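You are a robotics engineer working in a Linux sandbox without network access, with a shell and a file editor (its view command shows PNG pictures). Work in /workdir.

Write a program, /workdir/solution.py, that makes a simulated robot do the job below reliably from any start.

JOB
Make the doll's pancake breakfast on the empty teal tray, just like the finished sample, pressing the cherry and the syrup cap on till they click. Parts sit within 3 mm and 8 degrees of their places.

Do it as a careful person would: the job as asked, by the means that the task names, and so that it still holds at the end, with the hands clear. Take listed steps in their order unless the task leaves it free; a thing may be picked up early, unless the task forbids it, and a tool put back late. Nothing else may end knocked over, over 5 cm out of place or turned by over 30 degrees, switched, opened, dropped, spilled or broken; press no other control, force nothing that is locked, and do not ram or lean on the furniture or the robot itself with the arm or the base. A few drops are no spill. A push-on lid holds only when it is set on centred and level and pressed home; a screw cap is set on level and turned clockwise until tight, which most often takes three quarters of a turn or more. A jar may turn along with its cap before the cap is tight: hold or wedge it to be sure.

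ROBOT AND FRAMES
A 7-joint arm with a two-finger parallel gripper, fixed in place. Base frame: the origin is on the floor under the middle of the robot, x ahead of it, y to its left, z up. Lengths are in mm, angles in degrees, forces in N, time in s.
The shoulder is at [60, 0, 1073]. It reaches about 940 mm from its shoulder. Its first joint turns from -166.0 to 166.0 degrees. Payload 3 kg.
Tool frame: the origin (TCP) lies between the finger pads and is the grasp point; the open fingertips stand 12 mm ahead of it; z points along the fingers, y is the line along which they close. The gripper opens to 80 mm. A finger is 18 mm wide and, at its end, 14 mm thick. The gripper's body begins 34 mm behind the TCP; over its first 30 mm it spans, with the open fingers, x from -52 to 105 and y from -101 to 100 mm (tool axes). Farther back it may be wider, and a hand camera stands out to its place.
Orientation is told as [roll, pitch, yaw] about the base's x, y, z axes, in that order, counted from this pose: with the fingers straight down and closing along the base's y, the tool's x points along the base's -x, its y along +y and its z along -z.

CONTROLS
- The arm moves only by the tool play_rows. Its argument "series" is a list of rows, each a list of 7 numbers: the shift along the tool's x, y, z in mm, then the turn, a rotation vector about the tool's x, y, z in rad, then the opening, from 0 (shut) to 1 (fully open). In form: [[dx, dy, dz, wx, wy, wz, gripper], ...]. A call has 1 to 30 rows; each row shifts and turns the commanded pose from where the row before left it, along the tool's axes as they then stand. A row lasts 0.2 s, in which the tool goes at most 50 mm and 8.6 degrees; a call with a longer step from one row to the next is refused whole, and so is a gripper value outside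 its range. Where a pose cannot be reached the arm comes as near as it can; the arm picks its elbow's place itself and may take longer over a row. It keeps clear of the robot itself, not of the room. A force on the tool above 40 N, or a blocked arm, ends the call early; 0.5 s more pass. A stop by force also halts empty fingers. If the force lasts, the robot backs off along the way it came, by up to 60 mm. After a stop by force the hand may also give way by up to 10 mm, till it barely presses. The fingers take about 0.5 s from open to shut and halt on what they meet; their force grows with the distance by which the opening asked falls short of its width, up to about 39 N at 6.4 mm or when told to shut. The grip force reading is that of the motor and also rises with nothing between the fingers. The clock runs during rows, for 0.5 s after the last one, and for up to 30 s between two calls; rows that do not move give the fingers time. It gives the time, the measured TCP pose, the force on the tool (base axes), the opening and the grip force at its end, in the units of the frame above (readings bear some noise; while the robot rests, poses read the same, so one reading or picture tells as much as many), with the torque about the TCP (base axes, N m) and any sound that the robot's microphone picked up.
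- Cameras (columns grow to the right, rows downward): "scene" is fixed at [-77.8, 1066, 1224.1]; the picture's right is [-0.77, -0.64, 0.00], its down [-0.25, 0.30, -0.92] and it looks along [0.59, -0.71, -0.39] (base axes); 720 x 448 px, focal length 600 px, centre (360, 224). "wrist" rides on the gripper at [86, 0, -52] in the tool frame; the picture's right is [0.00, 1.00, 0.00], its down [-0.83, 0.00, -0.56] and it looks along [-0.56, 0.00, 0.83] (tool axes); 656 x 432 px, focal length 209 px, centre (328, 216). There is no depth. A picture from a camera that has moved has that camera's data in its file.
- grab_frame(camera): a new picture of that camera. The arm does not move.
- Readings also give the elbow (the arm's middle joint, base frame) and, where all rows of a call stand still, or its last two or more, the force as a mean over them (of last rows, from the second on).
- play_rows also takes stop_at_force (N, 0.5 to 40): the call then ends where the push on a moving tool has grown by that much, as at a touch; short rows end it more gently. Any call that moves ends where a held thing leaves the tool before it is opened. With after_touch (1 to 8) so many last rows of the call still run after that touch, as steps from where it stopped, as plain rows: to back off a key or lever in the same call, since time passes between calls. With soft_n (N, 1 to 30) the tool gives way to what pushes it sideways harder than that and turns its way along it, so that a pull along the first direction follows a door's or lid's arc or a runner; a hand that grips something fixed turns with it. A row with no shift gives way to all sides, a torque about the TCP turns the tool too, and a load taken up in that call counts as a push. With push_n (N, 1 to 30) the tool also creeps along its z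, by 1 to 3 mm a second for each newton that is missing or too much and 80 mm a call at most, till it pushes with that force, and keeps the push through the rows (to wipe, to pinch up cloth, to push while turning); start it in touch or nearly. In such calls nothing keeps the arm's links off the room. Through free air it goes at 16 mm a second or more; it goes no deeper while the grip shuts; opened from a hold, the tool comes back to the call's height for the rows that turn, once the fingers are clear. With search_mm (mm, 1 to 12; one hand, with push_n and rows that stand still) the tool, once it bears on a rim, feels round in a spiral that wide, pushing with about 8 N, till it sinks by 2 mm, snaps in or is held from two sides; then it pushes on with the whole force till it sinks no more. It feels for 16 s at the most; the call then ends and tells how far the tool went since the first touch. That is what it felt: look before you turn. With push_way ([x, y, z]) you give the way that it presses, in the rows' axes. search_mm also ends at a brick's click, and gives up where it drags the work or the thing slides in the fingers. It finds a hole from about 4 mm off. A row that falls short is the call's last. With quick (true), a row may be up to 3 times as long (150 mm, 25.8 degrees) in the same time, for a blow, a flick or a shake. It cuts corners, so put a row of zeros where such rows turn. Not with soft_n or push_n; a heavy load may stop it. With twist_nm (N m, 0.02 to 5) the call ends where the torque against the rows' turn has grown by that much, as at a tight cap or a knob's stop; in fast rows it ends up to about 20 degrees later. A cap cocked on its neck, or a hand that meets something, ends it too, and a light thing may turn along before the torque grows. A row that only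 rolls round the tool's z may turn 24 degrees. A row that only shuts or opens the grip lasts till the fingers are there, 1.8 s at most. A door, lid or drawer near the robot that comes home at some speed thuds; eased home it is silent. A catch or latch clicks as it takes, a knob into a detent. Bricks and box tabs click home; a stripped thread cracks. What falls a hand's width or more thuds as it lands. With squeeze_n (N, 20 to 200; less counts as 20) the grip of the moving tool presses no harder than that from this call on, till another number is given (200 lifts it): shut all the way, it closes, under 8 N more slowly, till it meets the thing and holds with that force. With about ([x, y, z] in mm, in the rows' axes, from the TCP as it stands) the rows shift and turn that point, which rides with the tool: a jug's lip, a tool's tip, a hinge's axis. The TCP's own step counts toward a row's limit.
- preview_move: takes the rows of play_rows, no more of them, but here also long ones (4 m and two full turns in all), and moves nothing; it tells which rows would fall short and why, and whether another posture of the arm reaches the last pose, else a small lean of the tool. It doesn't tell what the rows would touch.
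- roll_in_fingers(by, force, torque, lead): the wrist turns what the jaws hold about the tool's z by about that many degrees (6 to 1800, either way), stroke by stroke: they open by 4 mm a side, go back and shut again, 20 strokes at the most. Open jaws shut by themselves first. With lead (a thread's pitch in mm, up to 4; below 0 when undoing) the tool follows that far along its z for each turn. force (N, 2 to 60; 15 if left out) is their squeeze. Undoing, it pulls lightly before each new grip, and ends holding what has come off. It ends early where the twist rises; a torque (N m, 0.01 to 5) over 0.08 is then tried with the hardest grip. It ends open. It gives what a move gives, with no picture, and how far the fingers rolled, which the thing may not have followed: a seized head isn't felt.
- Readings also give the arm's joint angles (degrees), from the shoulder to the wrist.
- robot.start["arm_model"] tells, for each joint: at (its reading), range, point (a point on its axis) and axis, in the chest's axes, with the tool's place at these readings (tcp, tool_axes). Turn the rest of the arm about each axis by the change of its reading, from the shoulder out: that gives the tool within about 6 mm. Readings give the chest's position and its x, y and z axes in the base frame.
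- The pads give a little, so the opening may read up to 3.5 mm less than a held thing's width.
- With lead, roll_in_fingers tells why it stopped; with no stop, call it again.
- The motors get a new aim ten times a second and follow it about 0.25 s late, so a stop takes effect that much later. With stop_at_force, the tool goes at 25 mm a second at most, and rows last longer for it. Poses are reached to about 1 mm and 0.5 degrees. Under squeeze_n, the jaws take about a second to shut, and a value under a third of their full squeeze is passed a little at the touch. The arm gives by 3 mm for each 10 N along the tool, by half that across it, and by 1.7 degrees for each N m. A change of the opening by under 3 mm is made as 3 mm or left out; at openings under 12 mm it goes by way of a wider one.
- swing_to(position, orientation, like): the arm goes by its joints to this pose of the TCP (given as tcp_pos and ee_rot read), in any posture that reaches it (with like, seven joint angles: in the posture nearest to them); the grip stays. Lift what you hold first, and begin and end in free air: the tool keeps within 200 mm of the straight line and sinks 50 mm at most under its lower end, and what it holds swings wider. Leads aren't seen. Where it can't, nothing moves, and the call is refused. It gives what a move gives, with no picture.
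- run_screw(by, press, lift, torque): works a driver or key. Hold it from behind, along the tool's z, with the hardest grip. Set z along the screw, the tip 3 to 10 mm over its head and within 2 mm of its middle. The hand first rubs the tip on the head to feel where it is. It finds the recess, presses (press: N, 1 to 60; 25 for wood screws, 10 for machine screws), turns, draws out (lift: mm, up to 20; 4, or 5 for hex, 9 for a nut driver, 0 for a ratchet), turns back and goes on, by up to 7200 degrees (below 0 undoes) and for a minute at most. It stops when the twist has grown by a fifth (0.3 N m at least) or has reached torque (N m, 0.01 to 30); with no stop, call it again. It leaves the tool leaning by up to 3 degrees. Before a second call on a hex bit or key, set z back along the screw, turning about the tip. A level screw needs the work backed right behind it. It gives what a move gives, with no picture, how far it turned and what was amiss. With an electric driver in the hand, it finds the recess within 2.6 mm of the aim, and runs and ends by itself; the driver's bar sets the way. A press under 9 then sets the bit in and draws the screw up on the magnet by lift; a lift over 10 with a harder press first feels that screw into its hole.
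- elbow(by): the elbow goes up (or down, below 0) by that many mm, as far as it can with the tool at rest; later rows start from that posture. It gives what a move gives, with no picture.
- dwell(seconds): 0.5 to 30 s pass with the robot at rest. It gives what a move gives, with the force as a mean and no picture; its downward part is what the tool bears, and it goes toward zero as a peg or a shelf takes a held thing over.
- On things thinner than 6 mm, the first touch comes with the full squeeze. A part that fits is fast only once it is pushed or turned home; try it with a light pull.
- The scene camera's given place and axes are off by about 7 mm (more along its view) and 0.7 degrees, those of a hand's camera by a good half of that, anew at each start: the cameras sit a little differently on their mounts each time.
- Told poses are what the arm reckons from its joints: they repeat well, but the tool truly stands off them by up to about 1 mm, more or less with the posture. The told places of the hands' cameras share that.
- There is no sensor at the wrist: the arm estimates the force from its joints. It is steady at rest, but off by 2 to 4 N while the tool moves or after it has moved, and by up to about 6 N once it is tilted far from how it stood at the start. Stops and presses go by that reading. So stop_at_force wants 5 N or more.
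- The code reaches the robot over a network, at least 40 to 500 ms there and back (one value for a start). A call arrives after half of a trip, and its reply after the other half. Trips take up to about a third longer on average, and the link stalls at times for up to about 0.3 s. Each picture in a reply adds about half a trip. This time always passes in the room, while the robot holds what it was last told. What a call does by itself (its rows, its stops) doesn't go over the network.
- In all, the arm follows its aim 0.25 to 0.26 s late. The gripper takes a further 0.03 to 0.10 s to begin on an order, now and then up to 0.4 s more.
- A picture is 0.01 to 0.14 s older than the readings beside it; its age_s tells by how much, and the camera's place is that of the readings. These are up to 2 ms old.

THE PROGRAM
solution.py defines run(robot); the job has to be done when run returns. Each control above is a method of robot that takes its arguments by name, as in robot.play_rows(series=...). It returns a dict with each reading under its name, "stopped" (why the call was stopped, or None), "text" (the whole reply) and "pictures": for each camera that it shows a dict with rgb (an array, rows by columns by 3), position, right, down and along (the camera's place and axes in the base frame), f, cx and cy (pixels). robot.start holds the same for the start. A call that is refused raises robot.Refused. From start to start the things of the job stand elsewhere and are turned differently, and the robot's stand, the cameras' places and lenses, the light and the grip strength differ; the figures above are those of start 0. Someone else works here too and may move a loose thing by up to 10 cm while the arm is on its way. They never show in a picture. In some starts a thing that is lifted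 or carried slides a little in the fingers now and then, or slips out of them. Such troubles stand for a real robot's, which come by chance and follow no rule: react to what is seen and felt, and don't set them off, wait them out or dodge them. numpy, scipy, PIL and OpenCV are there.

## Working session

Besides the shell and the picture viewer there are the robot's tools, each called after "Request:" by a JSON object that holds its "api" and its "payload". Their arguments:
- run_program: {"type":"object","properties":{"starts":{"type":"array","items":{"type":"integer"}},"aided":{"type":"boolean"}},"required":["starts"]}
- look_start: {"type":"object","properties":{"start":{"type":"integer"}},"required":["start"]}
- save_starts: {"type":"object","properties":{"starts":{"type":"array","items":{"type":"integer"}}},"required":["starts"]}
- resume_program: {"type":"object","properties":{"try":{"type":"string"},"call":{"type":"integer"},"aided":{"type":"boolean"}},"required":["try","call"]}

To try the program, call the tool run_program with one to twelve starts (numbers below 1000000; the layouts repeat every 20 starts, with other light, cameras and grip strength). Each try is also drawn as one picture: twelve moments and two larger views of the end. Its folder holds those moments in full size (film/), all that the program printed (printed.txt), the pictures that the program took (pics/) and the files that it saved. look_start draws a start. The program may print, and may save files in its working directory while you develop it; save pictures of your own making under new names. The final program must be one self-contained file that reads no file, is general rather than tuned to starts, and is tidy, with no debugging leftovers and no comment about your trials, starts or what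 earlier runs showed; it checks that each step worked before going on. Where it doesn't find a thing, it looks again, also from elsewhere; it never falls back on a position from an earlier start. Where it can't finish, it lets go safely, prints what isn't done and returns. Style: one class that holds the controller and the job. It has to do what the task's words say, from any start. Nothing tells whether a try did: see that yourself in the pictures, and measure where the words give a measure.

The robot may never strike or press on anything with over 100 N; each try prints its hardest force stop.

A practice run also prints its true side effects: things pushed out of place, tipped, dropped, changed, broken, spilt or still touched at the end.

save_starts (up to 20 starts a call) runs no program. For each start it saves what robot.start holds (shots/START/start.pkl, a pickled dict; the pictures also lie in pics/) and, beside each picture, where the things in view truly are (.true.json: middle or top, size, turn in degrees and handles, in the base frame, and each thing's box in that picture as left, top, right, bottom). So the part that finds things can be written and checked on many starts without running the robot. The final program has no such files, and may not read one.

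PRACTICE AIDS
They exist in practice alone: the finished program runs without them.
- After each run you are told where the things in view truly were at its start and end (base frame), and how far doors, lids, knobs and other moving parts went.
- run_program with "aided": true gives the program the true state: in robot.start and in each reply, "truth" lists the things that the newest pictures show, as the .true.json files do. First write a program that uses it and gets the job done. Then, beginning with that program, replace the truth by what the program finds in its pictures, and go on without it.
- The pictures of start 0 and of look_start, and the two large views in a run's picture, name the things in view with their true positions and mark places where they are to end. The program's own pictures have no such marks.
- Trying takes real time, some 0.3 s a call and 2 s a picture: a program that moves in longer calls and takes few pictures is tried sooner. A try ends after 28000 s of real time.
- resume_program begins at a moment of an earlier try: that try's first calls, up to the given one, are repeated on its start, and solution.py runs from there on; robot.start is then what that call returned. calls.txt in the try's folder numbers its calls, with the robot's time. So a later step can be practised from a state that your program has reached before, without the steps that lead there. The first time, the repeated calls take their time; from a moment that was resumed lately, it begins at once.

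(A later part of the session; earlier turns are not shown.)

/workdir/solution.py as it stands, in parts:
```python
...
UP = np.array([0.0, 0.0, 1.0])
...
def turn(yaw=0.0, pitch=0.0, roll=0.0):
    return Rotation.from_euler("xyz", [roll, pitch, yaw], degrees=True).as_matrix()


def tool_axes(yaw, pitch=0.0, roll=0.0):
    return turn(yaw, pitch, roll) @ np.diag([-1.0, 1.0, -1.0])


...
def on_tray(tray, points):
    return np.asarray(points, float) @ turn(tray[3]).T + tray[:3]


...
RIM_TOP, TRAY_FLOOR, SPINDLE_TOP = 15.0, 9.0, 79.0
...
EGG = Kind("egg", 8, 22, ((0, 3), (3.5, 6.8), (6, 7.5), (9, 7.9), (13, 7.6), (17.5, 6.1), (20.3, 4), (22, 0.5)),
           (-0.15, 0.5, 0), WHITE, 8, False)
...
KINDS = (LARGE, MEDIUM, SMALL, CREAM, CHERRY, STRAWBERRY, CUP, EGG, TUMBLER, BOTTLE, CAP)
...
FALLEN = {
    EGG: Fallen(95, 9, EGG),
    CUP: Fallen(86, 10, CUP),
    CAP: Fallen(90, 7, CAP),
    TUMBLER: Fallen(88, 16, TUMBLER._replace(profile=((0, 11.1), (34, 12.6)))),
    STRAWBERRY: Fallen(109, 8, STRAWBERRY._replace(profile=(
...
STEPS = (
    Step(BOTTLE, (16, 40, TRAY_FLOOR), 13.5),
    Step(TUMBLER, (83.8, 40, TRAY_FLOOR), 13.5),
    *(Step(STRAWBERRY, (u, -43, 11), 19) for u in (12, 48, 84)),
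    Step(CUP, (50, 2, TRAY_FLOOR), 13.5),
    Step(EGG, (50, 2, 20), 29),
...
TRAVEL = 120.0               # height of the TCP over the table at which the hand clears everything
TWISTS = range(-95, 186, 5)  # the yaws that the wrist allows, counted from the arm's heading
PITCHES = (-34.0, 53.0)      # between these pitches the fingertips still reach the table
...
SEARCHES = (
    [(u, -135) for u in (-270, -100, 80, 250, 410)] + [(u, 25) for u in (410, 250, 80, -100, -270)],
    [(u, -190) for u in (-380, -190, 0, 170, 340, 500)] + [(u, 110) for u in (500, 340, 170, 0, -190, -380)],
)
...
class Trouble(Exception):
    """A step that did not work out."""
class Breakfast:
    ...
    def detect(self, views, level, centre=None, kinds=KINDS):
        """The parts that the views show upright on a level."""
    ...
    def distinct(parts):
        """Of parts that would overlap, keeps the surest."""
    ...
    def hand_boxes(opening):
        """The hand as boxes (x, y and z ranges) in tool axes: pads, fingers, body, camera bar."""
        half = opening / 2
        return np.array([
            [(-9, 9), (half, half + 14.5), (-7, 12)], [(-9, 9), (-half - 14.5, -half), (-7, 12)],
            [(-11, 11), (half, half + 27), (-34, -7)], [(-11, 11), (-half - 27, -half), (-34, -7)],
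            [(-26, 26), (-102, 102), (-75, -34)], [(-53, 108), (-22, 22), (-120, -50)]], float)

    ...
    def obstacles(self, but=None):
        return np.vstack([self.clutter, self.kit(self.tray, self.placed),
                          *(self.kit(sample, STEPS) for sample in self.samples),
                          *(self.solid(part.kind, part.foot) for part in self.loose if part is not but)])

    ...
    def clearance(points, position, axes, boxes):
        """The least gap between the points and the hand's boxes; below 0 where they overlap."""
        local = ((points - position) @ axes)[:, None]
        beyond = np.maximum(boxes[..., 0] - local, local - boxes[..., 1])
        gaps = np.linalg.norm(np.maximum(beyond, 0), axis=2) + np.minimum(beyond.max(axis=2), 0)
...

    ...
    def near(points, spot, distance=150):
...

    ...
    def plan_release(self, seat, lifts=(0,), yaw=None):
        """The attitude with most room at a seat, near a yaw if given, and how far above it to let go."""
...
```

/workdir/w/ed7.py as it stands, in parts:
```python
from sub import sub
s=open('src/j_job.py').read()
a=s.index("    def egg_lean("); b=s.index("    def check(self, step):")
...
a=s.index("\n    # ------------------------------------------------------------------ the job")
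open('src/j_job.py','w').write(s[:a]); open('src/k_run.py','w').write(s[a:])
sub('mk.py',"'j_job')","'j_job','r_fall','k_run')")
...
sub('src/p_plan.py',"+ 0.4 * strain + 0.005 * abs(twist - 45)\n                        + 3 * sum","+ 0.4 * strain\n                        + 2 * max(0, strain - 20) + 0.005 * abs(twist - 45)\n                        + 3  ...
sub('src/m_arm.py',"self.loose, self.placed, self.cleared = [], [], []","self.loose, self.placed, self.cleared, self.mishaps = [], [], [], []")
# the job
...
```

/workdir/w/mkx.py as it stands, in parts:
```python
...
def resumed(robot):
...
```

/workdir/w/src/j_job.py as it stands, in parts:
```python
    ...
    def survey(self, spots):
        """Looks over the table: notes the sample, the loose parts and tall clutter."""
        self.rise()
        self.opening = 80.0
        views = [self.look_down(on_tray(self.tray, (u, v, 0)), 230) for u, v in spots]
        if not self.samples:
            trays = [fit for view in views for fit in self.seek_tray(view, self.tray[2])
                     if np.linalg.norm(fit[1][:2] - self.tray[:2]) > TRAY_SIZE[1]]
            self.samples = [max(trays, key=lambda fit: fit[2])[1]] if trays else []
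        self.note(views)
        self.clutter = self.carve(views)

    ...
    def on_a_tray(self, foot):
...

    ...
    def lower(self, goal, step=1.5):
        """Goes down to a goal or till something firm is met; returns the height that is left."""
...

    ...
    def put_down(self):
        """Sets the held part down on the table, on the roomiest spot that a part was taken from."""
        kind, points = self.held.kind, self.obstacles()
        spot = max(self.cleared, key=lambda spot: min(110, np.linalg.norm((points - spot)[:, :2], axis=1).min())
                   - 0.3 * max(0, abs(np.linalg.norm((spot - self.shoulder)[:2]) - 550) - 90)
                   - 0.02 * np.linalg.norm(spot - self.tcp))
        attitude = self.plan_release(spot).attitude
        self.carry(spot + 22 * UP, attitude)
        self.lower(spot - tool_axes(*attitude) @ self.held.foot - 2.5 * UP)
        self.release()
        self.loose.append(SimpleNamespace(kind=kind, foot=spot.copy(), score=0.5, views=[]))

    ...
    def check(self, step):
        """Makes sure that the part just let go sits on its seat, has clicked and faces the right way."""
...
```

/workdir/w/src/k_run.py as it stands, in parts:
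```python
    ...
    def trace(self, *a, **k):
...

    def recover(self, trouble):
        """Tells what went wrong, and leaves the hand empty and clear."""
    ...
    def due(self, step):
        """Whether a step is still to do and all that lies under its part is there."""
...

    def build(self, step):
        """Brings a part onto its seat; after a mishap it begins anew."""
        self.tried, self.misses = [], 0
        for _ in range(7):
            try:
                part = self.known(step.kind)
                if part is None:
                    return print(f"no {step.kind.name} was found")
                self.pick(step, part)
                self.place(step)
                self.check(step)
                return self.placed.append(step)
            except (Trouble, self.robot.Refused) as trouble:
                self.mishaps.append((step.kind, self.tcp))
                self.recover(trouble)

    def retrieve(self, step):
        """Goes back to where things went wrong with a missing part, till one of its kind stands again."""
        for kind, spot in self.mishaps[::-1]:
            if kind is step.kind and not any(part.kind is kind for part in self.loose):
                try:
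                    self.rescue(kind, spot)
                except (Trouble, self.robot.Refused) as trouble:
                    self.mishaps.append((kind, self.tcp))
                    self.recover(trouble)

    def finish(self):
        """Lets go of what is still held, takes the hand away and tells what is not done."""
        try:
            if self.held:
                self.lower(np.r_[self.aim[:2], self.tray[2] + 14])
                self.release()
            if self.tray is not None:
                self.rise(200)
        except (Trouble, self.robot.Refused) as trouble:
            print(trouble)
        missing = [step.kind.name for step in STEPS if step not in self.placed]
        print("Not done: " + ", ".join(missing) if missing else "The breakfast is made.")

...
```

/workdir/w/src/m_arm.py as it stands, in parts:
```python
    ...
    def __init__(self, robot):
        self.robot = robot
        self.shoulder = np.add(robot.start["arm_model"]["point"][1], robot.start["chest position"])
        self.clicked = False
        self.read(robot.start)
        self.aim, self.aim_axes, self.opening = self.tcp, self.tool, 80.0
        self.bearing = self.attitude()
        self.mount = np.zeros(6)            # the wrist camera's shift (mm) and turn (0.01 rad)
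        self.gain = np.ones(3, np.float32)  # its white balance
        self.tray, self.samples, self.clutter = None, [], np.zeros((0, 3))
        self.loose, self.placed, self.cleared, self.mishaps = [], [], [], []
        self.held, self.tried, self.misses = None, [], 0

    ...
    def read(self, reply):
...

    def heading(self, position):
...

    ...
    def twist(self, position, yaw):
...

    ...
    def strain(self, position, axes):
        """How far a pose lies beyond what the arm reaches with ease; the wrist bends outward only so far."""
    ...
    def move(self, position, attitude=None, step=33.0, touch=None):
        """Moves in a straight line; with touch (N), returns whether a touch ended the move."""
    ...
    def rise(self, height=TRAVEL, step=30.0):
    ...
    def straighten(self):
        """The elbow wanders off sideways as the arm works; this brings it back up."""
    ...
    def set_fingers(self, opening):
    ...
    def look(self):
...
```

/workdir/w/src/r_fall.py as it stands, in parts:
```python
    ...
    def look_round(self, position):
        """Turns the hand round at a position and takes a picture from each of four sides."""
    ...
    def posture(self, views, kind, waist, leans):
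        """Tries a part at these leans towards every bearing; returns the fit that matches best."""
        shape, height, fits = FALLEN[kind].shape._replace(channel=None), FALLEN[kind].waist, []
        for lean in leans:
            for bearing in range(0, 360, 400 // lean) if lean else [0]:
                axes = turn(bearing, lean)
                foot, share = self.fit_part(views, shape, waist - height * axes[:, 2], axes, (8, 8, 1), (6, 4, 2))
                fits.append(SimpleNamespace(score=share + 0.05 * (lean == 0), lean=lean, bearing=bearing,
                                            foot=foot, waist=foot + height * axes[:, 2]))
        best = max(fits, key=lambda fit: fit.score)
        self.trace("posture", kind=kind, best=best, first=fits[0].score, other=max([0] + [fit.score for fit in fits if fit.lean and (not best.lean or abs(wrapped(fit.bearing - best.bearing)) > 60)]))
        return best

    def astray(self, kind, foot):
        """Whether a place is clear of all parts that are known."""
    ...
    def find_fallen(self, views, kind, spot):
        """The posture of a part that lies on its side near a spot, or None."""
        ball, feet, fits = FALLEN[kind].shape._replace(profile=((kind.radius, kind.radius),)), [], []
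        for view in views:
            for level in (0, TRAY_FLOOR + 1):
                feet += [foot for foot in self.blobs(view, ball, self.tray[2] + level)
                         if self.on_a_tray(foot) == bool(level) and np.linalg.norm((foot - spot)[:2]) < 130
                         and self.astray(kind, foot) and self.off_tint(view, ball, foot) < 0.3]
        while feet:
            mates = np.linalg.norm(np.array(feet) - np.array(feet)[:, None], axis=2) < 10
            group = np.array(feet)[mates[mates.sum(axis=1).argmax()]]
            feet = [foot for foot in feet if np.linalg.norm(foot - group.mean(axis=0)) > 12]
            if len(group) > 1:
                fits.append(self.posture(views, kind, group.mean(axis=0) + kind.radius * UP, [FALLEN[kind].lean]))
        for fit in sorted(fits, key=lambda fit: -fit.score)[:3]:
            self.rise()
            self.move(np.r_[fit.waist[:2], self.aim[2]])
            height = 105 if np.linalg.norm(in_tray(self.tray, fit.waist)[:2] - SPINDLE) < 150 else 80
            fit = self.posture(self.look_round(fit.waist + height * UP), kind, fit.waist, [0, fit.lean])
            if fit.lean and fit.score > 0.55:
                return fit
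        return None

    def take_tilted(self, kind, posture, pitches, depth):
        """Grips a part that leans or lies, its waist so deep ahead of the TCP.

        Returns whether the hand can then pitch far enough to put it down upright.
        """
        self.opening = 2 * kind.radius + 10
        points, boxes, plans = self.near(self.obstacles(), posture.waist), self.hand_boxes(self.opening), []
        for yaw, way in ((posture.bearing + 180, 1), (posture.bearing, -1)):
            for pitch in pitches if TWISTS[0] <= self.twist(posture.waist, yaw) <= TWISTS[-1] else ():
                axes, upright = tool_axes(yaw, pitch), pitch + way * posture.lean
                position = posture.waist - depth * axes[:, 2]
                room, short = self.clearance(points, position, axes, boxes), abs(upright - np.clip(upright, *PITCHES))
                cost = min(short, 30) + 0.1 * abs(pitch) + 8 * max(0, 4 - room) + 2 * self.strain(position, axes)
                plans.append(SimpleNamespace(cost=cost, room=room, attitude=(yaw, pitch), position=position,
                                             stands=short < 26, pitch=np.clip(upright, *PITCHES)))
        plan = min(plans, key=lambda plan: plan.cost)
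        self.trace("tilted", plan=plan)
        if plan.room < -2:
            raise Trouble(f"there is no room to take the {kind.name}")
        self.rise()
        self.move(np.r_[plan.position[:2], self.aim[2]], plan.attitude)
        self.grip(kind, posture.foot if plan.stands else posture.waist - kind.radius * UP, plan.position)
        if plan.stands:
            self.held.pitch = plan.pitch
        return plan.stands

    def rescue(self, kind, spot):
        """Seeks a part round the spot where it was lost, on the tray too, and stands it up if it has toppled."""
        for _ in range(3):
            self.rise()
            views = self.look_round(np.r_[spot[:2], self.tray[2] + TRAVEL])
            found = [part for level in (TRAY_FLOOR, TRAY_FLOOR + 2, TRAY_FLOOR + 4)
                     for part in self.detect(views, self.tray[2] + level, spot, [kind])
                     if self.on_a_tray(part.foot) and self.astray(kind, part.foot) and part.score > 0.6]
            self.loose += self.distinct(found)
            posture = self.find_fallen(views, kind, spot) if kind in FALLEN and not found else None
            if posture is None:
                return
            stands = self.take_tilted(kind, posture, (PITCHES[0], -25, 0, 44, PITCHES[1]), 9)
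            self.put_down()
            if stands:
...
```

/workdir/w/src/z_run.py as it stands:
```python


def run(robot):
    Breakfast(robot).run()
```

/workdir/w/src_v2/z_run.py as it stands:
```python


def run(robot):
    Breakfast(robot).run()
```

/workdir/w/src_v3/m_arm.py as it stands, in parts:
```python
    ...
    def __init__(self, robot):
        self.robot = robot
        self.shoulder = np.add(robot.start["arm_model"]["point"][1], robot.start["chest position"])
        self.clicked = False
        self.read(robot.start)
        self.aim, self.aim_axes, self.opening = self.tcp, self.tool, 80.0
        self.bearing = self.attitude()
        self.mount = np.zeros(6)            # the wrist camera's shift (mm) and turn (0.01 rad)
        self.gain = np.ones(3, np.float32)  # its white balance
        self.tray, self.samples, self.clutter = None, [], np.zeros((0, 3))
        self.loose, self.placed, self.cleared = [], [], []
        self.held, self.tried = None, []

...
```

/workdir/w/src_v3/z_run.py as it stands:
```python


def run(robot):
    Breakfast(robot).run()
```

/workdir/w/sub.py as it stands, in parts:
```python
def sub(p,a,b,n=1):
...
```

```bash
cd /workdir/w; cat > ed8.py <<'EOF'
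from sub import sub
sub('src/r_fall.py',"(8, 8, 1), (6, 4, 2))","(8, 8, 1), (9, 5, 2))")
s=open('src/r_fall.py').read()
a=s.index("    def take_tilted(")
s=s[:a]+'''    def take_tilted(self, kind, posture, pitches, depth):
        """Grips a part that leans or lies, with its waist so far ahead of the TCP.

        Returns whether putting it down will stand it up. If the hand has no room to
        pitch that far, the part is taken as it lies, to be laid down turned.
        """
        self.opening = 2 * kind.radius + 10
        points, boxes, plans = self.near(self.obstacles(), posture.waist), self.hand_boxes(self.opening), []
        for yaw, way in ((posture.bearing + 180, 1), (posture.bearing, -1)):
            for pitch in pitches if TWISTS[0] <= self.twist(posture.waist, yaw) <= TWISTS[-1] else ():
                axes, upright = tool_axes(yaw, pitch), pitch + way * posture.lean
                position, reached = posture.waist - depth * axes[:, 2], np.clip(upright, *PITCHES)
                room, short = self.clearance(points, position, axes, boxes), abs(upright - reached)
                cost = (0.5 * short if short < 26 else 30) + 0.1 * abs(pitch) + 8 * max(0, 4 - room)
                plans.append(SimpleNamespace(cost=cost + 2 * self.strain(position, axes), room=room, stands=short < 26,
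                                             attitude=(yaw, pitch), position=position, reached=reached))
        plan = min(plans, key=lambda plan: plan.cost)
        self.trace("tilted", plan=plan)
        if plan.room < -2:
            raise Trouble(f"there is no room to take the {kind.name}")
        self.rise()
        self.move(np.r_[plan.position[:2], self.aim[2]], plan.attitude)
        self.grip(kind, posture.foot if plan.stands else posture.waist - kind.radius * UP, plan.position)
        if plan.stands:
            self.held.pitch = plan.reached
        else:
            self.held.yaw = plan.attitude[0] + 90
        return plan.stands

    def rescue(self, kind, spot):
        """Seeks a part round the spot where it was lost, on the tray too, and stands it up if it has toppled."""
        self.rise()
        self.straighten()
        views = self.look_round(np.r_[spot[:2], self.tray[2] + TRAVEL])
        found = [part for level in TRAY_FLOOR + np.array([0, 2, 4])
                 for part in self.detect(views, self.tray[2] + level, spot, [kind])
                 if part.score > 0.6 and self.on_a_tray(part.foot) and self.astray(kind, part.foot)]
        self.loose += self.distinct(found)
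        posture = self.find_fallen(views, kind, spot) if kind in FALLEN and not found else None
        if posture:
            stands = self.take_tilted(kind, posture, (PITCHES[0], -25, 0, 44, PITCHES[1]), 9)
            self.put_down()
            if not stands:
                self.mishaps[kind].append(self.loose.pop().foot)
'''
open('src/r_fall.py','w').write(s)
sub('src/r_fall.py','''            self.rise()
            self.move(np.r_[fit.waist[:2], self.aim[2]])
''','''            self.rise()
            self.straighten()
            self.move(np.r_[fit.waist[:2], self.aim[2]])
''')
sub('src/r_fall.py',"for fit in sorted(fits, key=lambda fit: -fit.score)[:3]:","for fit in sorted((fit for fit in fits if fit.score > 0.4), key=lambda fit: -fit.score)[:3]:")
sub('src/r_fall.py',"fit.score > 0.55","fit.score > 0.5")
sub('src/j_job.py',"attitude = self.plan_release(spot).attitude","attitude = self.plan_release(spot, yaw=self.held.yaw).attitude")
sub('src/m_arm.py',"self.loose, self.placed, self.cleared, self.mishaps = [], [], [], []","self.loose, self.placed, self.cleared = [], [], []\n        self.mishaps = {kind: [] for kind in KINDS}  # where things went wrong with each kind")
sub('src/k_run.py',"self.mishaps.append((step.kind, self.tcp))","self.mishaps[step.kind].append(self.tcp)")
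s=open('src/k_run.py').read()
a=s.index("        for kind, spot in self.mishaps[::-1]:"); b=s.index("    def finish(")
s=s[:a]+'''        spots = self.mishaps[step.kind]
        for _ in range(4):
            if spots and not any(part.kind is step.kind for part in self.loose):
                try:
                    self.rescue(step.kind, spots.pop())
                except (Trouble, self.robot.Refused) as trouble:
                    spots.append(self.tcp)
                    self.recover(trouble)

'''+s[b:]
open('src/k_run.py','w').write(s)
EOF
python ed8.py; cat > x8.py <<'EOF'
def run(robot):
    b=resumed(robot); step=STEPS[6]; seat=on_tray(b.tray,step.seat); yaw=b.tray[3]
    b.cleared=[np.r_[p,760.] for p in ((453,271),(273,309),(253,409),(650,258),(683,182),(547,203),(678,92))]
    b.placed=list(STEPS[:7]); b.survey(SEARCHES[0])
    def tilt():
        b.look(); t=[t for t in b.robot.truth if t['name']=='toy egg'][0]; return t['tilt'],t['centre']
    def grip(y,spot,tip=9.3):
        b.opening=26; p=spot+(tip+12)*UP; b.rise()
        b.move(np.r_[p[:2],b.aim[2]],(y,0)); b.move(p+20*UP); b.lower(p); b.set_fingers(0); return p
    c=seat+9*UP; h=b.heading(seat)
    for y,lean in ((yaw,28),(h+45,30),(h+90,35),(h-45,38),(h-90,28),(h+135,33)):
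        p=grip(y,seat); b.placed=list(STEPS[:6])
        b.move(p+7*UP,step=2)
        b.move(c+7*UP+turn(y,lean)@(12.5*UP),(y,lean),step=3)
        b.lower(b.aim-8*UP,1)
        b.set_fingers(24); b.move(b.aim+25*UP,step=8); b.move(b.aim+20*UP,(y,0))
        t0=tilt()
        try: b.check(step)
        except Trouble as e:
            b.mishaps[EGG].append(b.tcp); b.recover(e); print(' down',tilt())
            for task in (b.build,b.retrieve,b.build):
                if b.due(step): task(step)
        print(round(y),lean,t0,'->',tilt())
    pickle.dump(dict(views=b.views,mount=b.mount,gain=b.gain,tray=b.tray,samples=b.samples,clutter=b.clutter),open('log.pkl','wb'))
EOF
python mkx.py 023_start2084 x8.py; python -c "import ast;ast.parse(open('/workdir/solution.py').read())"
```

```text
(no output)
```

Request:
{"api": "resume_program", "payload": {"try": "023_start2084", "call": 192, "aided": true}}

```text
start 2084: the program ran to its end; ended at 2793 s after 819 calls; force stops 0; side effects: bf egg cup is still touched; picture: runs/036_start2084/film.png
truly, at the start (base frame, mm): doll breakfast tray middle [382.0, 439.0, 799.0], turned -45.0 degrees; large foam pancake middle [300.0, 583.0, 764.0], turned -30.0 degrees; large foam pancake middle [619.0, 46.0, 764.0], turned 35.0 degrees; medium foam pancake middle [377.0, 229.0, 764.0], turned 138.0 degrees; medium foam pancake middle [213.0, 505.0, 764.0], turned 54.0 degrees; small foam pancake middle [517.0, 331.0, 764.0], turned -69.0 degrees; small foam pancake middle [446.0, 172.0, 764.0], turned 36.0 degrees; foam cream swirl middle [198.0, 384.0, 765.0], turned -79.0 degrees; toy strawberry middle [453.0, 271.0, 770.0], turned -35.0 degrees; toy strawberry middle [273.0, 309.0, 770.0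], turned 145.0 degrees; toy strawberry middle [253.0, 409.0, 770.0], turned 52.0 degrees; doll egg cup middle [650.0, 258.0, 770.0], turned -177.0 degrees; toy egg middle [683.0, 182.0, 771.0], turned 34.0 degrees; toy juice tumbler middle [547.0, 203.0, 776.0], turned 3.0 degrees; toy syrup bottle middle [678.0, 92.0, 781.0], turned -76.0 degrees; toy cherry middle [145.0, 482.0, 768.0], turned -87.0 degrees
truly, at the end (base frame, mm): doll breakfast tray middle [382.0, 439.0, 799.0], turned -45.0 degrees; large foam pancake middle [300.0, 583.0, 764.0], turned -30.0 degrees; large foam pancake middle [619.0, 46.0, 764.0], turned 35.0 degrees; medium foam pancake middle [377.0, 229.0, 764.0], turned 138.0 degrees; medium foam pancake middle [213.0, 505.0, 764.0], turned 54.0 degrees; small foam pancake middle [517.0, 331.0, 764.0], turned -69.0 degrees; small foam pancake middle [446.0, 172.0, 764.0], turned 36.0 degrees; foam cream swirl middle [198.0, 384.0, 765.0], turned -79.0 degrees; toy strawberry middle [360.0, 400.0, 781.0], turned 114.0 degrees; toy strawberry middle [385.0, 375.0, 781.0], turned -2.0 degrees; toy strawberry middle [412.0, 349.0, 781.0], turned -103.0 degrees; doll egg cup middle [412.0, 399.0, 836.0], turned 65.0 degrees; toy egg middle [430.0, 434.0, 776.0], turned 107.0 degrees; toy juice tumbler middle [470.0, 408.0, 785.0], turned -80.0 degrees; toy syrup bottle middle [422.0, 456.0, 790.0], turned -43.0 degrees; toy cherry middle [145.0, 482.0, 768.0], turned -87.0 degrees
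315 28 (5, [417.0, 406.0, 791.0]) -> (5, [417.0, 406.0, 791.0])
the egg does not show on its seat
 down (95, [430.0, 433.0, 776.0])
no egg was found
there is no room to take the egg
there is no room to take the egg
there is no room to take the egg
there is no room to take the egg
no egg was found
94 30 (95, [430.0, 433.0, 776.0]) -> (95, [430.0, 433.0, 776.0])
the egg does not show on its seat
 down (95, [430.0, 434.0, 776.0])
no egg was found
there is no room to take the egg
there is no room to take the egg
there is no room to take the egg
there is no room to take the egg
no egg was found
139 35 (95, [430.0, 434.0, 776.0]) -> (95, [430.0, 434.0, 776.0])
the egg does not show on its seat
 down (95, [430.0, 434.0, 776.0])
no egg was found
there is no room to take the egg
there is no room to take the egg
there is no room to take the egg
no egg was found
4 38 (95, [430.0, 434.0, 776.0]) -> (95, [430.0, 434.0, 776.0])
the egg does not show on its seat
 down (95, [430.0, 434.0, 776.0])
no egg was found
there is no room to take the egg
there is no room to take the egg
there is no room to take the egg
there is no room to take the egg
no egg was found
-41 28 (95, [430.0, 434.0, 776.0]) -> (95, [430.0, 434.0, 776.0])
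184 33 (95, [430.0, 434.0, 776.0]) -> (95, [430.0, 434.0, 776.0])
```

```bash
cd /workdir/runs/036_start2084; sed -n 12,44p moves.txt | cut -c1-175; grep -E "posture|tilted" trace.txt | head -8 | cut -c1-220
```

```text
22 20 None 434.7 [418.1, 405.3, 912.3] [-0.3, 0.0, -45.2] [0.4, -1.9, -2.4] 25.5 0.1 q -37.3  None  [] 
23 4 None 436.2 [418.2, 405.0, 820.4] [-0.3, 0.0, -45.1] [0.2, -0.1, -1.4] 25.5 0.0 q -28.6  None  [] 
24 15 6.0 440.0 [417.9, 405.4, 801.7] [0.2, -0.1, -45.1] [1.2, 0.0, -1.5] 25.5 0.1 q -26.5  None  [] 
25 3 None 441.8 [417.8, 405.4, 801.7] [0.2, -0.1, -45.1] [1.2, 0.0, -1.6] 13.7 21.6 q -26.5  None  [] 
26 5 None 443.6 [418.3, 404.9, 807.3] [0.2, -0.1, -45.1] [1.3, -1.9, -4.0] 13.7 21.1 q -28.2  None  [] 
27 6 None 445.5 [421.9, 401.3, 807.4] [0.0, 28.3, -45.0] [-0.4, -0.3, -2.0] 13.7 20.9 q -12.6  None  [] 
28 10 6.0 447.9 [422.2, 400.6, 804.1] [-0.1, 28.3, -45.0] [0.7, -2.2, -1.6] 13.7 20.3 q -12.5  stopped in row 8: the force on the tool changed by as much as was asked; the com
29 7 6.0 449.5 [422.5, 400.8, 804.1] [0.0, 28.3, -45.0] [-0.2, -0.3, -1.7] 13.7 21.5 q -12.4  stopped in row 4: the force on the tool changed by as much as was asked; the comm
30 3 None 451.0 [422.2, 401.0, 804.1] [-0.2, 27.8, -45.1] [-0.3, -1.3, -2.4] 23.7 0.1 q -12.5  None  [] 
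31 5 None 452.8 [422.4, 401.0, 828.2] [-0.2, 27.8, -45.1] [0.4, -1.0, -2.4] 23.7 0.1 q -13.4  None  [] 
32 5 None 454.5 [421.9, 401.1, 848.5] [0.2, -0.1, -45.3] [0.8, 0.0, -2.8] 23.7 0.2 q -27.2  None  [] 
34 2 None 456.2 [417.5, 405.0, 855.0] [0.2, -0.1, -41.7] [-0.7, -2.3, -2.8] 23.7 0.2 q -26.9  None  [] 
36 14 None 460.1 [417.8, 405.4, 854.6] [-0.4, 0.0, 48.5] [0.2, -0.3, -1.8] 23.7 0.1 q -11.7  None  [] 
38 14 None 464.1 [417.6, 405.6, 855.4] [-0.1, 0.3, 138.5] [1.3, 1.3, -0.9] 23.7 0.0 q 2.8  None  [] 
40 14 None 468.1 [417.9, 405.4, 854.3] [0.1, -0.4, -131.5] [0.5, 0.9, -2.6] 23.7 0.0 q 18.1  None  [] 
44 2 None 472.6 [418.2, 405.6, 880.0] [-0.3, 0.2, -131.6] [0.5, -0.2, -1.9] 26.6 0.0 q 19.7  None  [] 
45 21 None 477.6 [418.1, 405.4, 879.6] [0.2, 0.0, 93.6] [0.6, -0.7, -0.5] 26.6 0.1 q 0.0  None  [] 
46 3 None 479.0 [418.3, 405.4, 820.4] [-0.1, -0.1, 93.6] [-0.2, -1.5, -2.0] 26.6 0.1 q 0.3  None  [] 
47 15 6.0 482.8 [418.4, 404.9, 801.2] [-0.1, -0.1, 93.6] [0.4, 0.0, 0.3] 26.6 0.0 q 0.4  None  [] 
48 3 None 488.9 [417.8, 405.4, 801.9] [-0.1, -0.1, 93.6] [1.4, -0.7, 0.3] 16.3 20.2 q 0.4  None  [] 
49 5 None 490.7 [417.5, 405.0, 807.5] [-0.1, -0.1, 93.6] [-0.3, 1.5, -1.5] 16.3 20.2 q 0.5  None  [] 
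50 6 None 492.7 [417.4, 411.6, 807.5] [-0.2, 29.9, 93.2] [0.8, -0.8, -3.5] 16.3 20.4 q -9.3  None  [] 
51 10 6.0 495.1 [417.7, 411.6, 802.6] [-0.1, 29.9, 93.2] [0.9, 0.0, -0.4] 16.3 20.0 q -9.2  stopped in row 8: the force on the tool changed by as much as was asked; the comman
52 5 6.0 496.8 [417.9, 412.0, 802.3] [0.4, 30.1, 94.0] [1.1, -0.2, -1.0] 16.3 20.1 q -9.0  stopped in row 5: the force on the tool changed by as much as was asked; the command
53 3 None 498.3 [417.9, 412.0, 802.3] [0.4, 30.1, 94.0] [1.0, -0.6, -1.7] 24.4 0.0 q -9.0  None  [] 
54 5 None 500.1 [418.0, 412.3, 826.7] [-0.1, 29.9, 93.7] [1.5, 0.2, -3.3] 24.4 0.0 q -9.0  None  [] 
55 6 None 502.1 [418.0, 412.4, 846.8] [-0.1, 0.2, 93.5] [-0.8, 0.4, -1.2] 24.4 0.1 q -1.3  None  [] 
57 21 None 507.5 [417.9, 406.0, 854.9] [-0.1, 0.0, -41.7] [0.8, -0.3, -1.8] 24.4 0.1 q -24.0  None  [] 
59 14 None 511.5 [418.0, 406.1, 855.1] [-0.3, -0.1, 48.5] [-0.1, 0.1, -3.4] 24.4 0.0 q -9.0  None  [] 
61 14 None 515.5 [417.9, 405.6, 855.0] [-0.1, -0.2, 138.6] [0.4, -0.1, -1.4] 24.4 0.0 q 5.7  None  [] 
63 14 None 519.5 [418.0, 406.4, 854.4] [0.2, 0.1, -131.5] [0.6, -0.8, -2.2] 24.4 0.0 q 20.5  None  [] 
66 2 None 523.5 [418.2, 406.1, 880.0] [0.0, -0.1, -131.5] [-1.1, -0.1, -1.7] 24.4 0.1 q 22.2  None  [] 
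67 30 None 530.3 [418.7, 405.9, 888.9] [0.2, 0.0, 23.9] [-0.8, -0.8, -1.7] 24.4 0.0 q -7.3  None  [] 
[41 p15 t468] posture kind=egg best={score=0.83 lean=0 bearing=0 foot=[416.9,406.1,780.1] waist=[416.9,406.1,789.1]} first=0.83 other=0.66
[64 p22 t520] posture kind=egg best={score=0.35 lean=38 bearing=70 foot=[415.5,400.1,781.3] waist=[417.4,405.3,788.4]} first=0.35 other=0.34
[127 p52 t686] posture kind=egg best={score=0.35 lean=95 bearing=252 foot=[418.1,342.2,772.5] waist=[415.3,333.6,771.7]} first=0.28 other=0.34
[127 p52 t686] posture kind=egg best={score=0.33 lean=95 bearing=92 foot=[372.6,376.9,780.3] waist=[372.3,385.8,779.5]} first=0.23 other=0.31
[127 p52 t686] posture kind=egg best={score=0.31 lean=95 bearing=0 foot=[388.1,360.7,780.6] waist=[397.1,360.7,779.8]} first=0.31 other=0.31
[127 p52 t686] posture kind=egg best={score=0.38 lean=95 bearing=28 foot=[482.5,400.0,776.1] waist=[490.4,404.2,775.3]} first=0.22 other=0.34
[127 p52 t686] posture kind=egg best={score=0.32 lean=95 bearing=308 foot=[394.4,346.3,773.4] waist=[399.9,339.3,772.6]} first=0.26 other=0.31
[127 p52 t686] posture kind=egg best={score=0.31 lean=95 bearing=80 foot=[349.2,381.5,774.6] waist=[350.8,390.4,773.8]} first=0.22 other=0.28
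```

```bash
cd /workdir/w; ls; ls src; wc -l src/*; cat mk.py; cat mkx.py; cat x8.py
```

```text
a.png
b.png
ba.py
ba10.pkl
ba10b.pkl
base.py
cal7.pkl
dev.py
e1.py
e2.py
e3.py
e4.py
ed1.py
ed2.py
ed3.py
ed4.py
ed5.py
ed6.py
ed7.py
ed8.py
exp1.py
exp2.py
exp3.py
hov.py
inc.sh
jumps.py
kin.py
lefts.py
m0.png
m1.png
m2.png
m3.png
mk.py
mkx.py
mont.py
mv.sh
off.py
off2.py
slides.py
sol_015.py
src
src_v1
src_v2
src_v3
sub.py
t1.py
t2.py
t3.py
t4.py
t5.py
t6.py
t7.py
t8.py
t9.py
u1.py
u10.py
u11.py
u12.py
u13.py
u14.py
u15.py
u16.py
u17.py
u18.py
u19.py
u2.py
u20.py
u21.py
u22.py
u23.py
u24.py
u3.py
u4.py
u5.py
u6.py
u7.py
u8.py
u9.py
ut.py
x1.py
x10.py
x2.py
x3.py
x4.py
x5.py
x6.py
x7.py
x8.py
x9.py
a_head.py
b_kinds.py
c_steps.py
j_job.py
k_run.py
m_arm.py
p_plan.py
r_fall.py
v_det.py
v_fit.py
v_tray.py
z_run.py
   71 src/a_head.py
   40 src/b_kinds.py
   35 src/c_steps.py
  265 src/j_job.py
   76 src/k_run.py
  150 src/m_arm.py
   92 src/p_plan.py
   98 src/r_fall.py
  104 src/v_det.py
   42 src/v_fit.py
  212 src/v_tray.py
    4 src/z_run.py
 1189 total
import sys
def source():
    r=lambda p: open(f'/workdir/w/src/{p}.py').read()
    return r('a_head')+r('b_kinds')+r('c_steps')+'\n\nclass Breakfast:\n'+''.join(map(r,('m_arm','v_tray','v_fit','v_det','p_plan','j_job','r_fall','k_run')))
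if __name__=='__main__':
    open('/workdir/solution.py','w').write(source()+(open('/workdir/w/dev.py').read() if 'dev' in sys.argv else open('/workdir/w/src/z_run.py').read()))
"""python mkx.py RUN EXP.py : solution = source + dev + experiment, with the calibration of RUN inlined"""
import sys,pickle,numpy as np, mk
d=pickle.load(open(f'/workdir/runs/{sys.argv[1]}/log.pkl','rb'))
st={k:np.round(np.array(d[k],float),3).tolist() for k in ('mount','gain','tray','samples','clutter')}
open('/workdir/solution.py','w').write(mk.source()+open('dev.py').read()+f'''
STATE={st!r}
def resumed(robot):
    if 'arm_model' not in robot.start: robot.start['arm_model']=dict(point=[[60,0,0]]*2)
    b=Dev(robot); b.opening=b.width
    b.mount=np.array(STATE['mount']); b.gain=np.float32(STATE['gain']); b.tray=np.array(STATE['tray']); b.samples=[np.array(x) for x in STATE['samples']]; b.clutter=np.array(STATE['clutter']).reshape(-1,3)
    return b
'''+open(sys.argv[2]).read())
def run(robot):
    b=resumed(robot); step=STEPS[6]; seat=on_tray(b.tray,step.seat); yaw=b.tray[3]
    b.cleared=[np.r_[p,760.] for p in ((453,271),(273,309),(253,409),(650,258),(683,182),(547,203),(678,92))]
    b.placed=list(STEPS[:7]); b.survey(SEARCHES[0])
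    def tilt():
        b.look(); t=[t for t in b.robot.truth if t['name']=='toy egg'][0]; return t['tilt'],t['centre']
    def grip(y,spot,tip=9.3):
        b.opening=26; p=spot+(tip+12)*UP; b.rise()
        b.move(np.r_[p[:2],b.aim[2]],(y,0)); b.move(p+20*UP); b.lower(p); b.set_fingers(0); return p
    c=seat+9*UP; h=b.heading(seat)
    for y,lean in ((yaw,28),(h+45,30),(h+90,35),(h-45,38),(h-90,28),(h+135,33)):
        p=grip(y,seat); b.placed=list(STEPS[:6])
        b.move(p+7*UP,step=2)
        b.move(c+7*UP+turn(y,lean)@(12.5*UP),(y,lean),step=3)
        b.lower(b.aim-8*UP,1)
        b.set_fingers(24); b.move(b.aim+25*UP,step=8); b.move(b.aim+20*UP,(y,0))
        t0=tilt()
        try: b.check(step)
        except Trouble as e:
            b.mishaps[EGG].append(b.tcp); b.recover(e); print(' down',tilt())
            for task in (b.build,b.retrieve,b.build):
                if b.due(step): task(step)
        print(round(y),lean,t0,'->',tilt())
    pickle.dump(dict(views=b.views,mount=b.mount,gain=b.gain,tray=b.tray,samples=b.samples,clutter=b.clutter),open('log.pkl','wb'))
```

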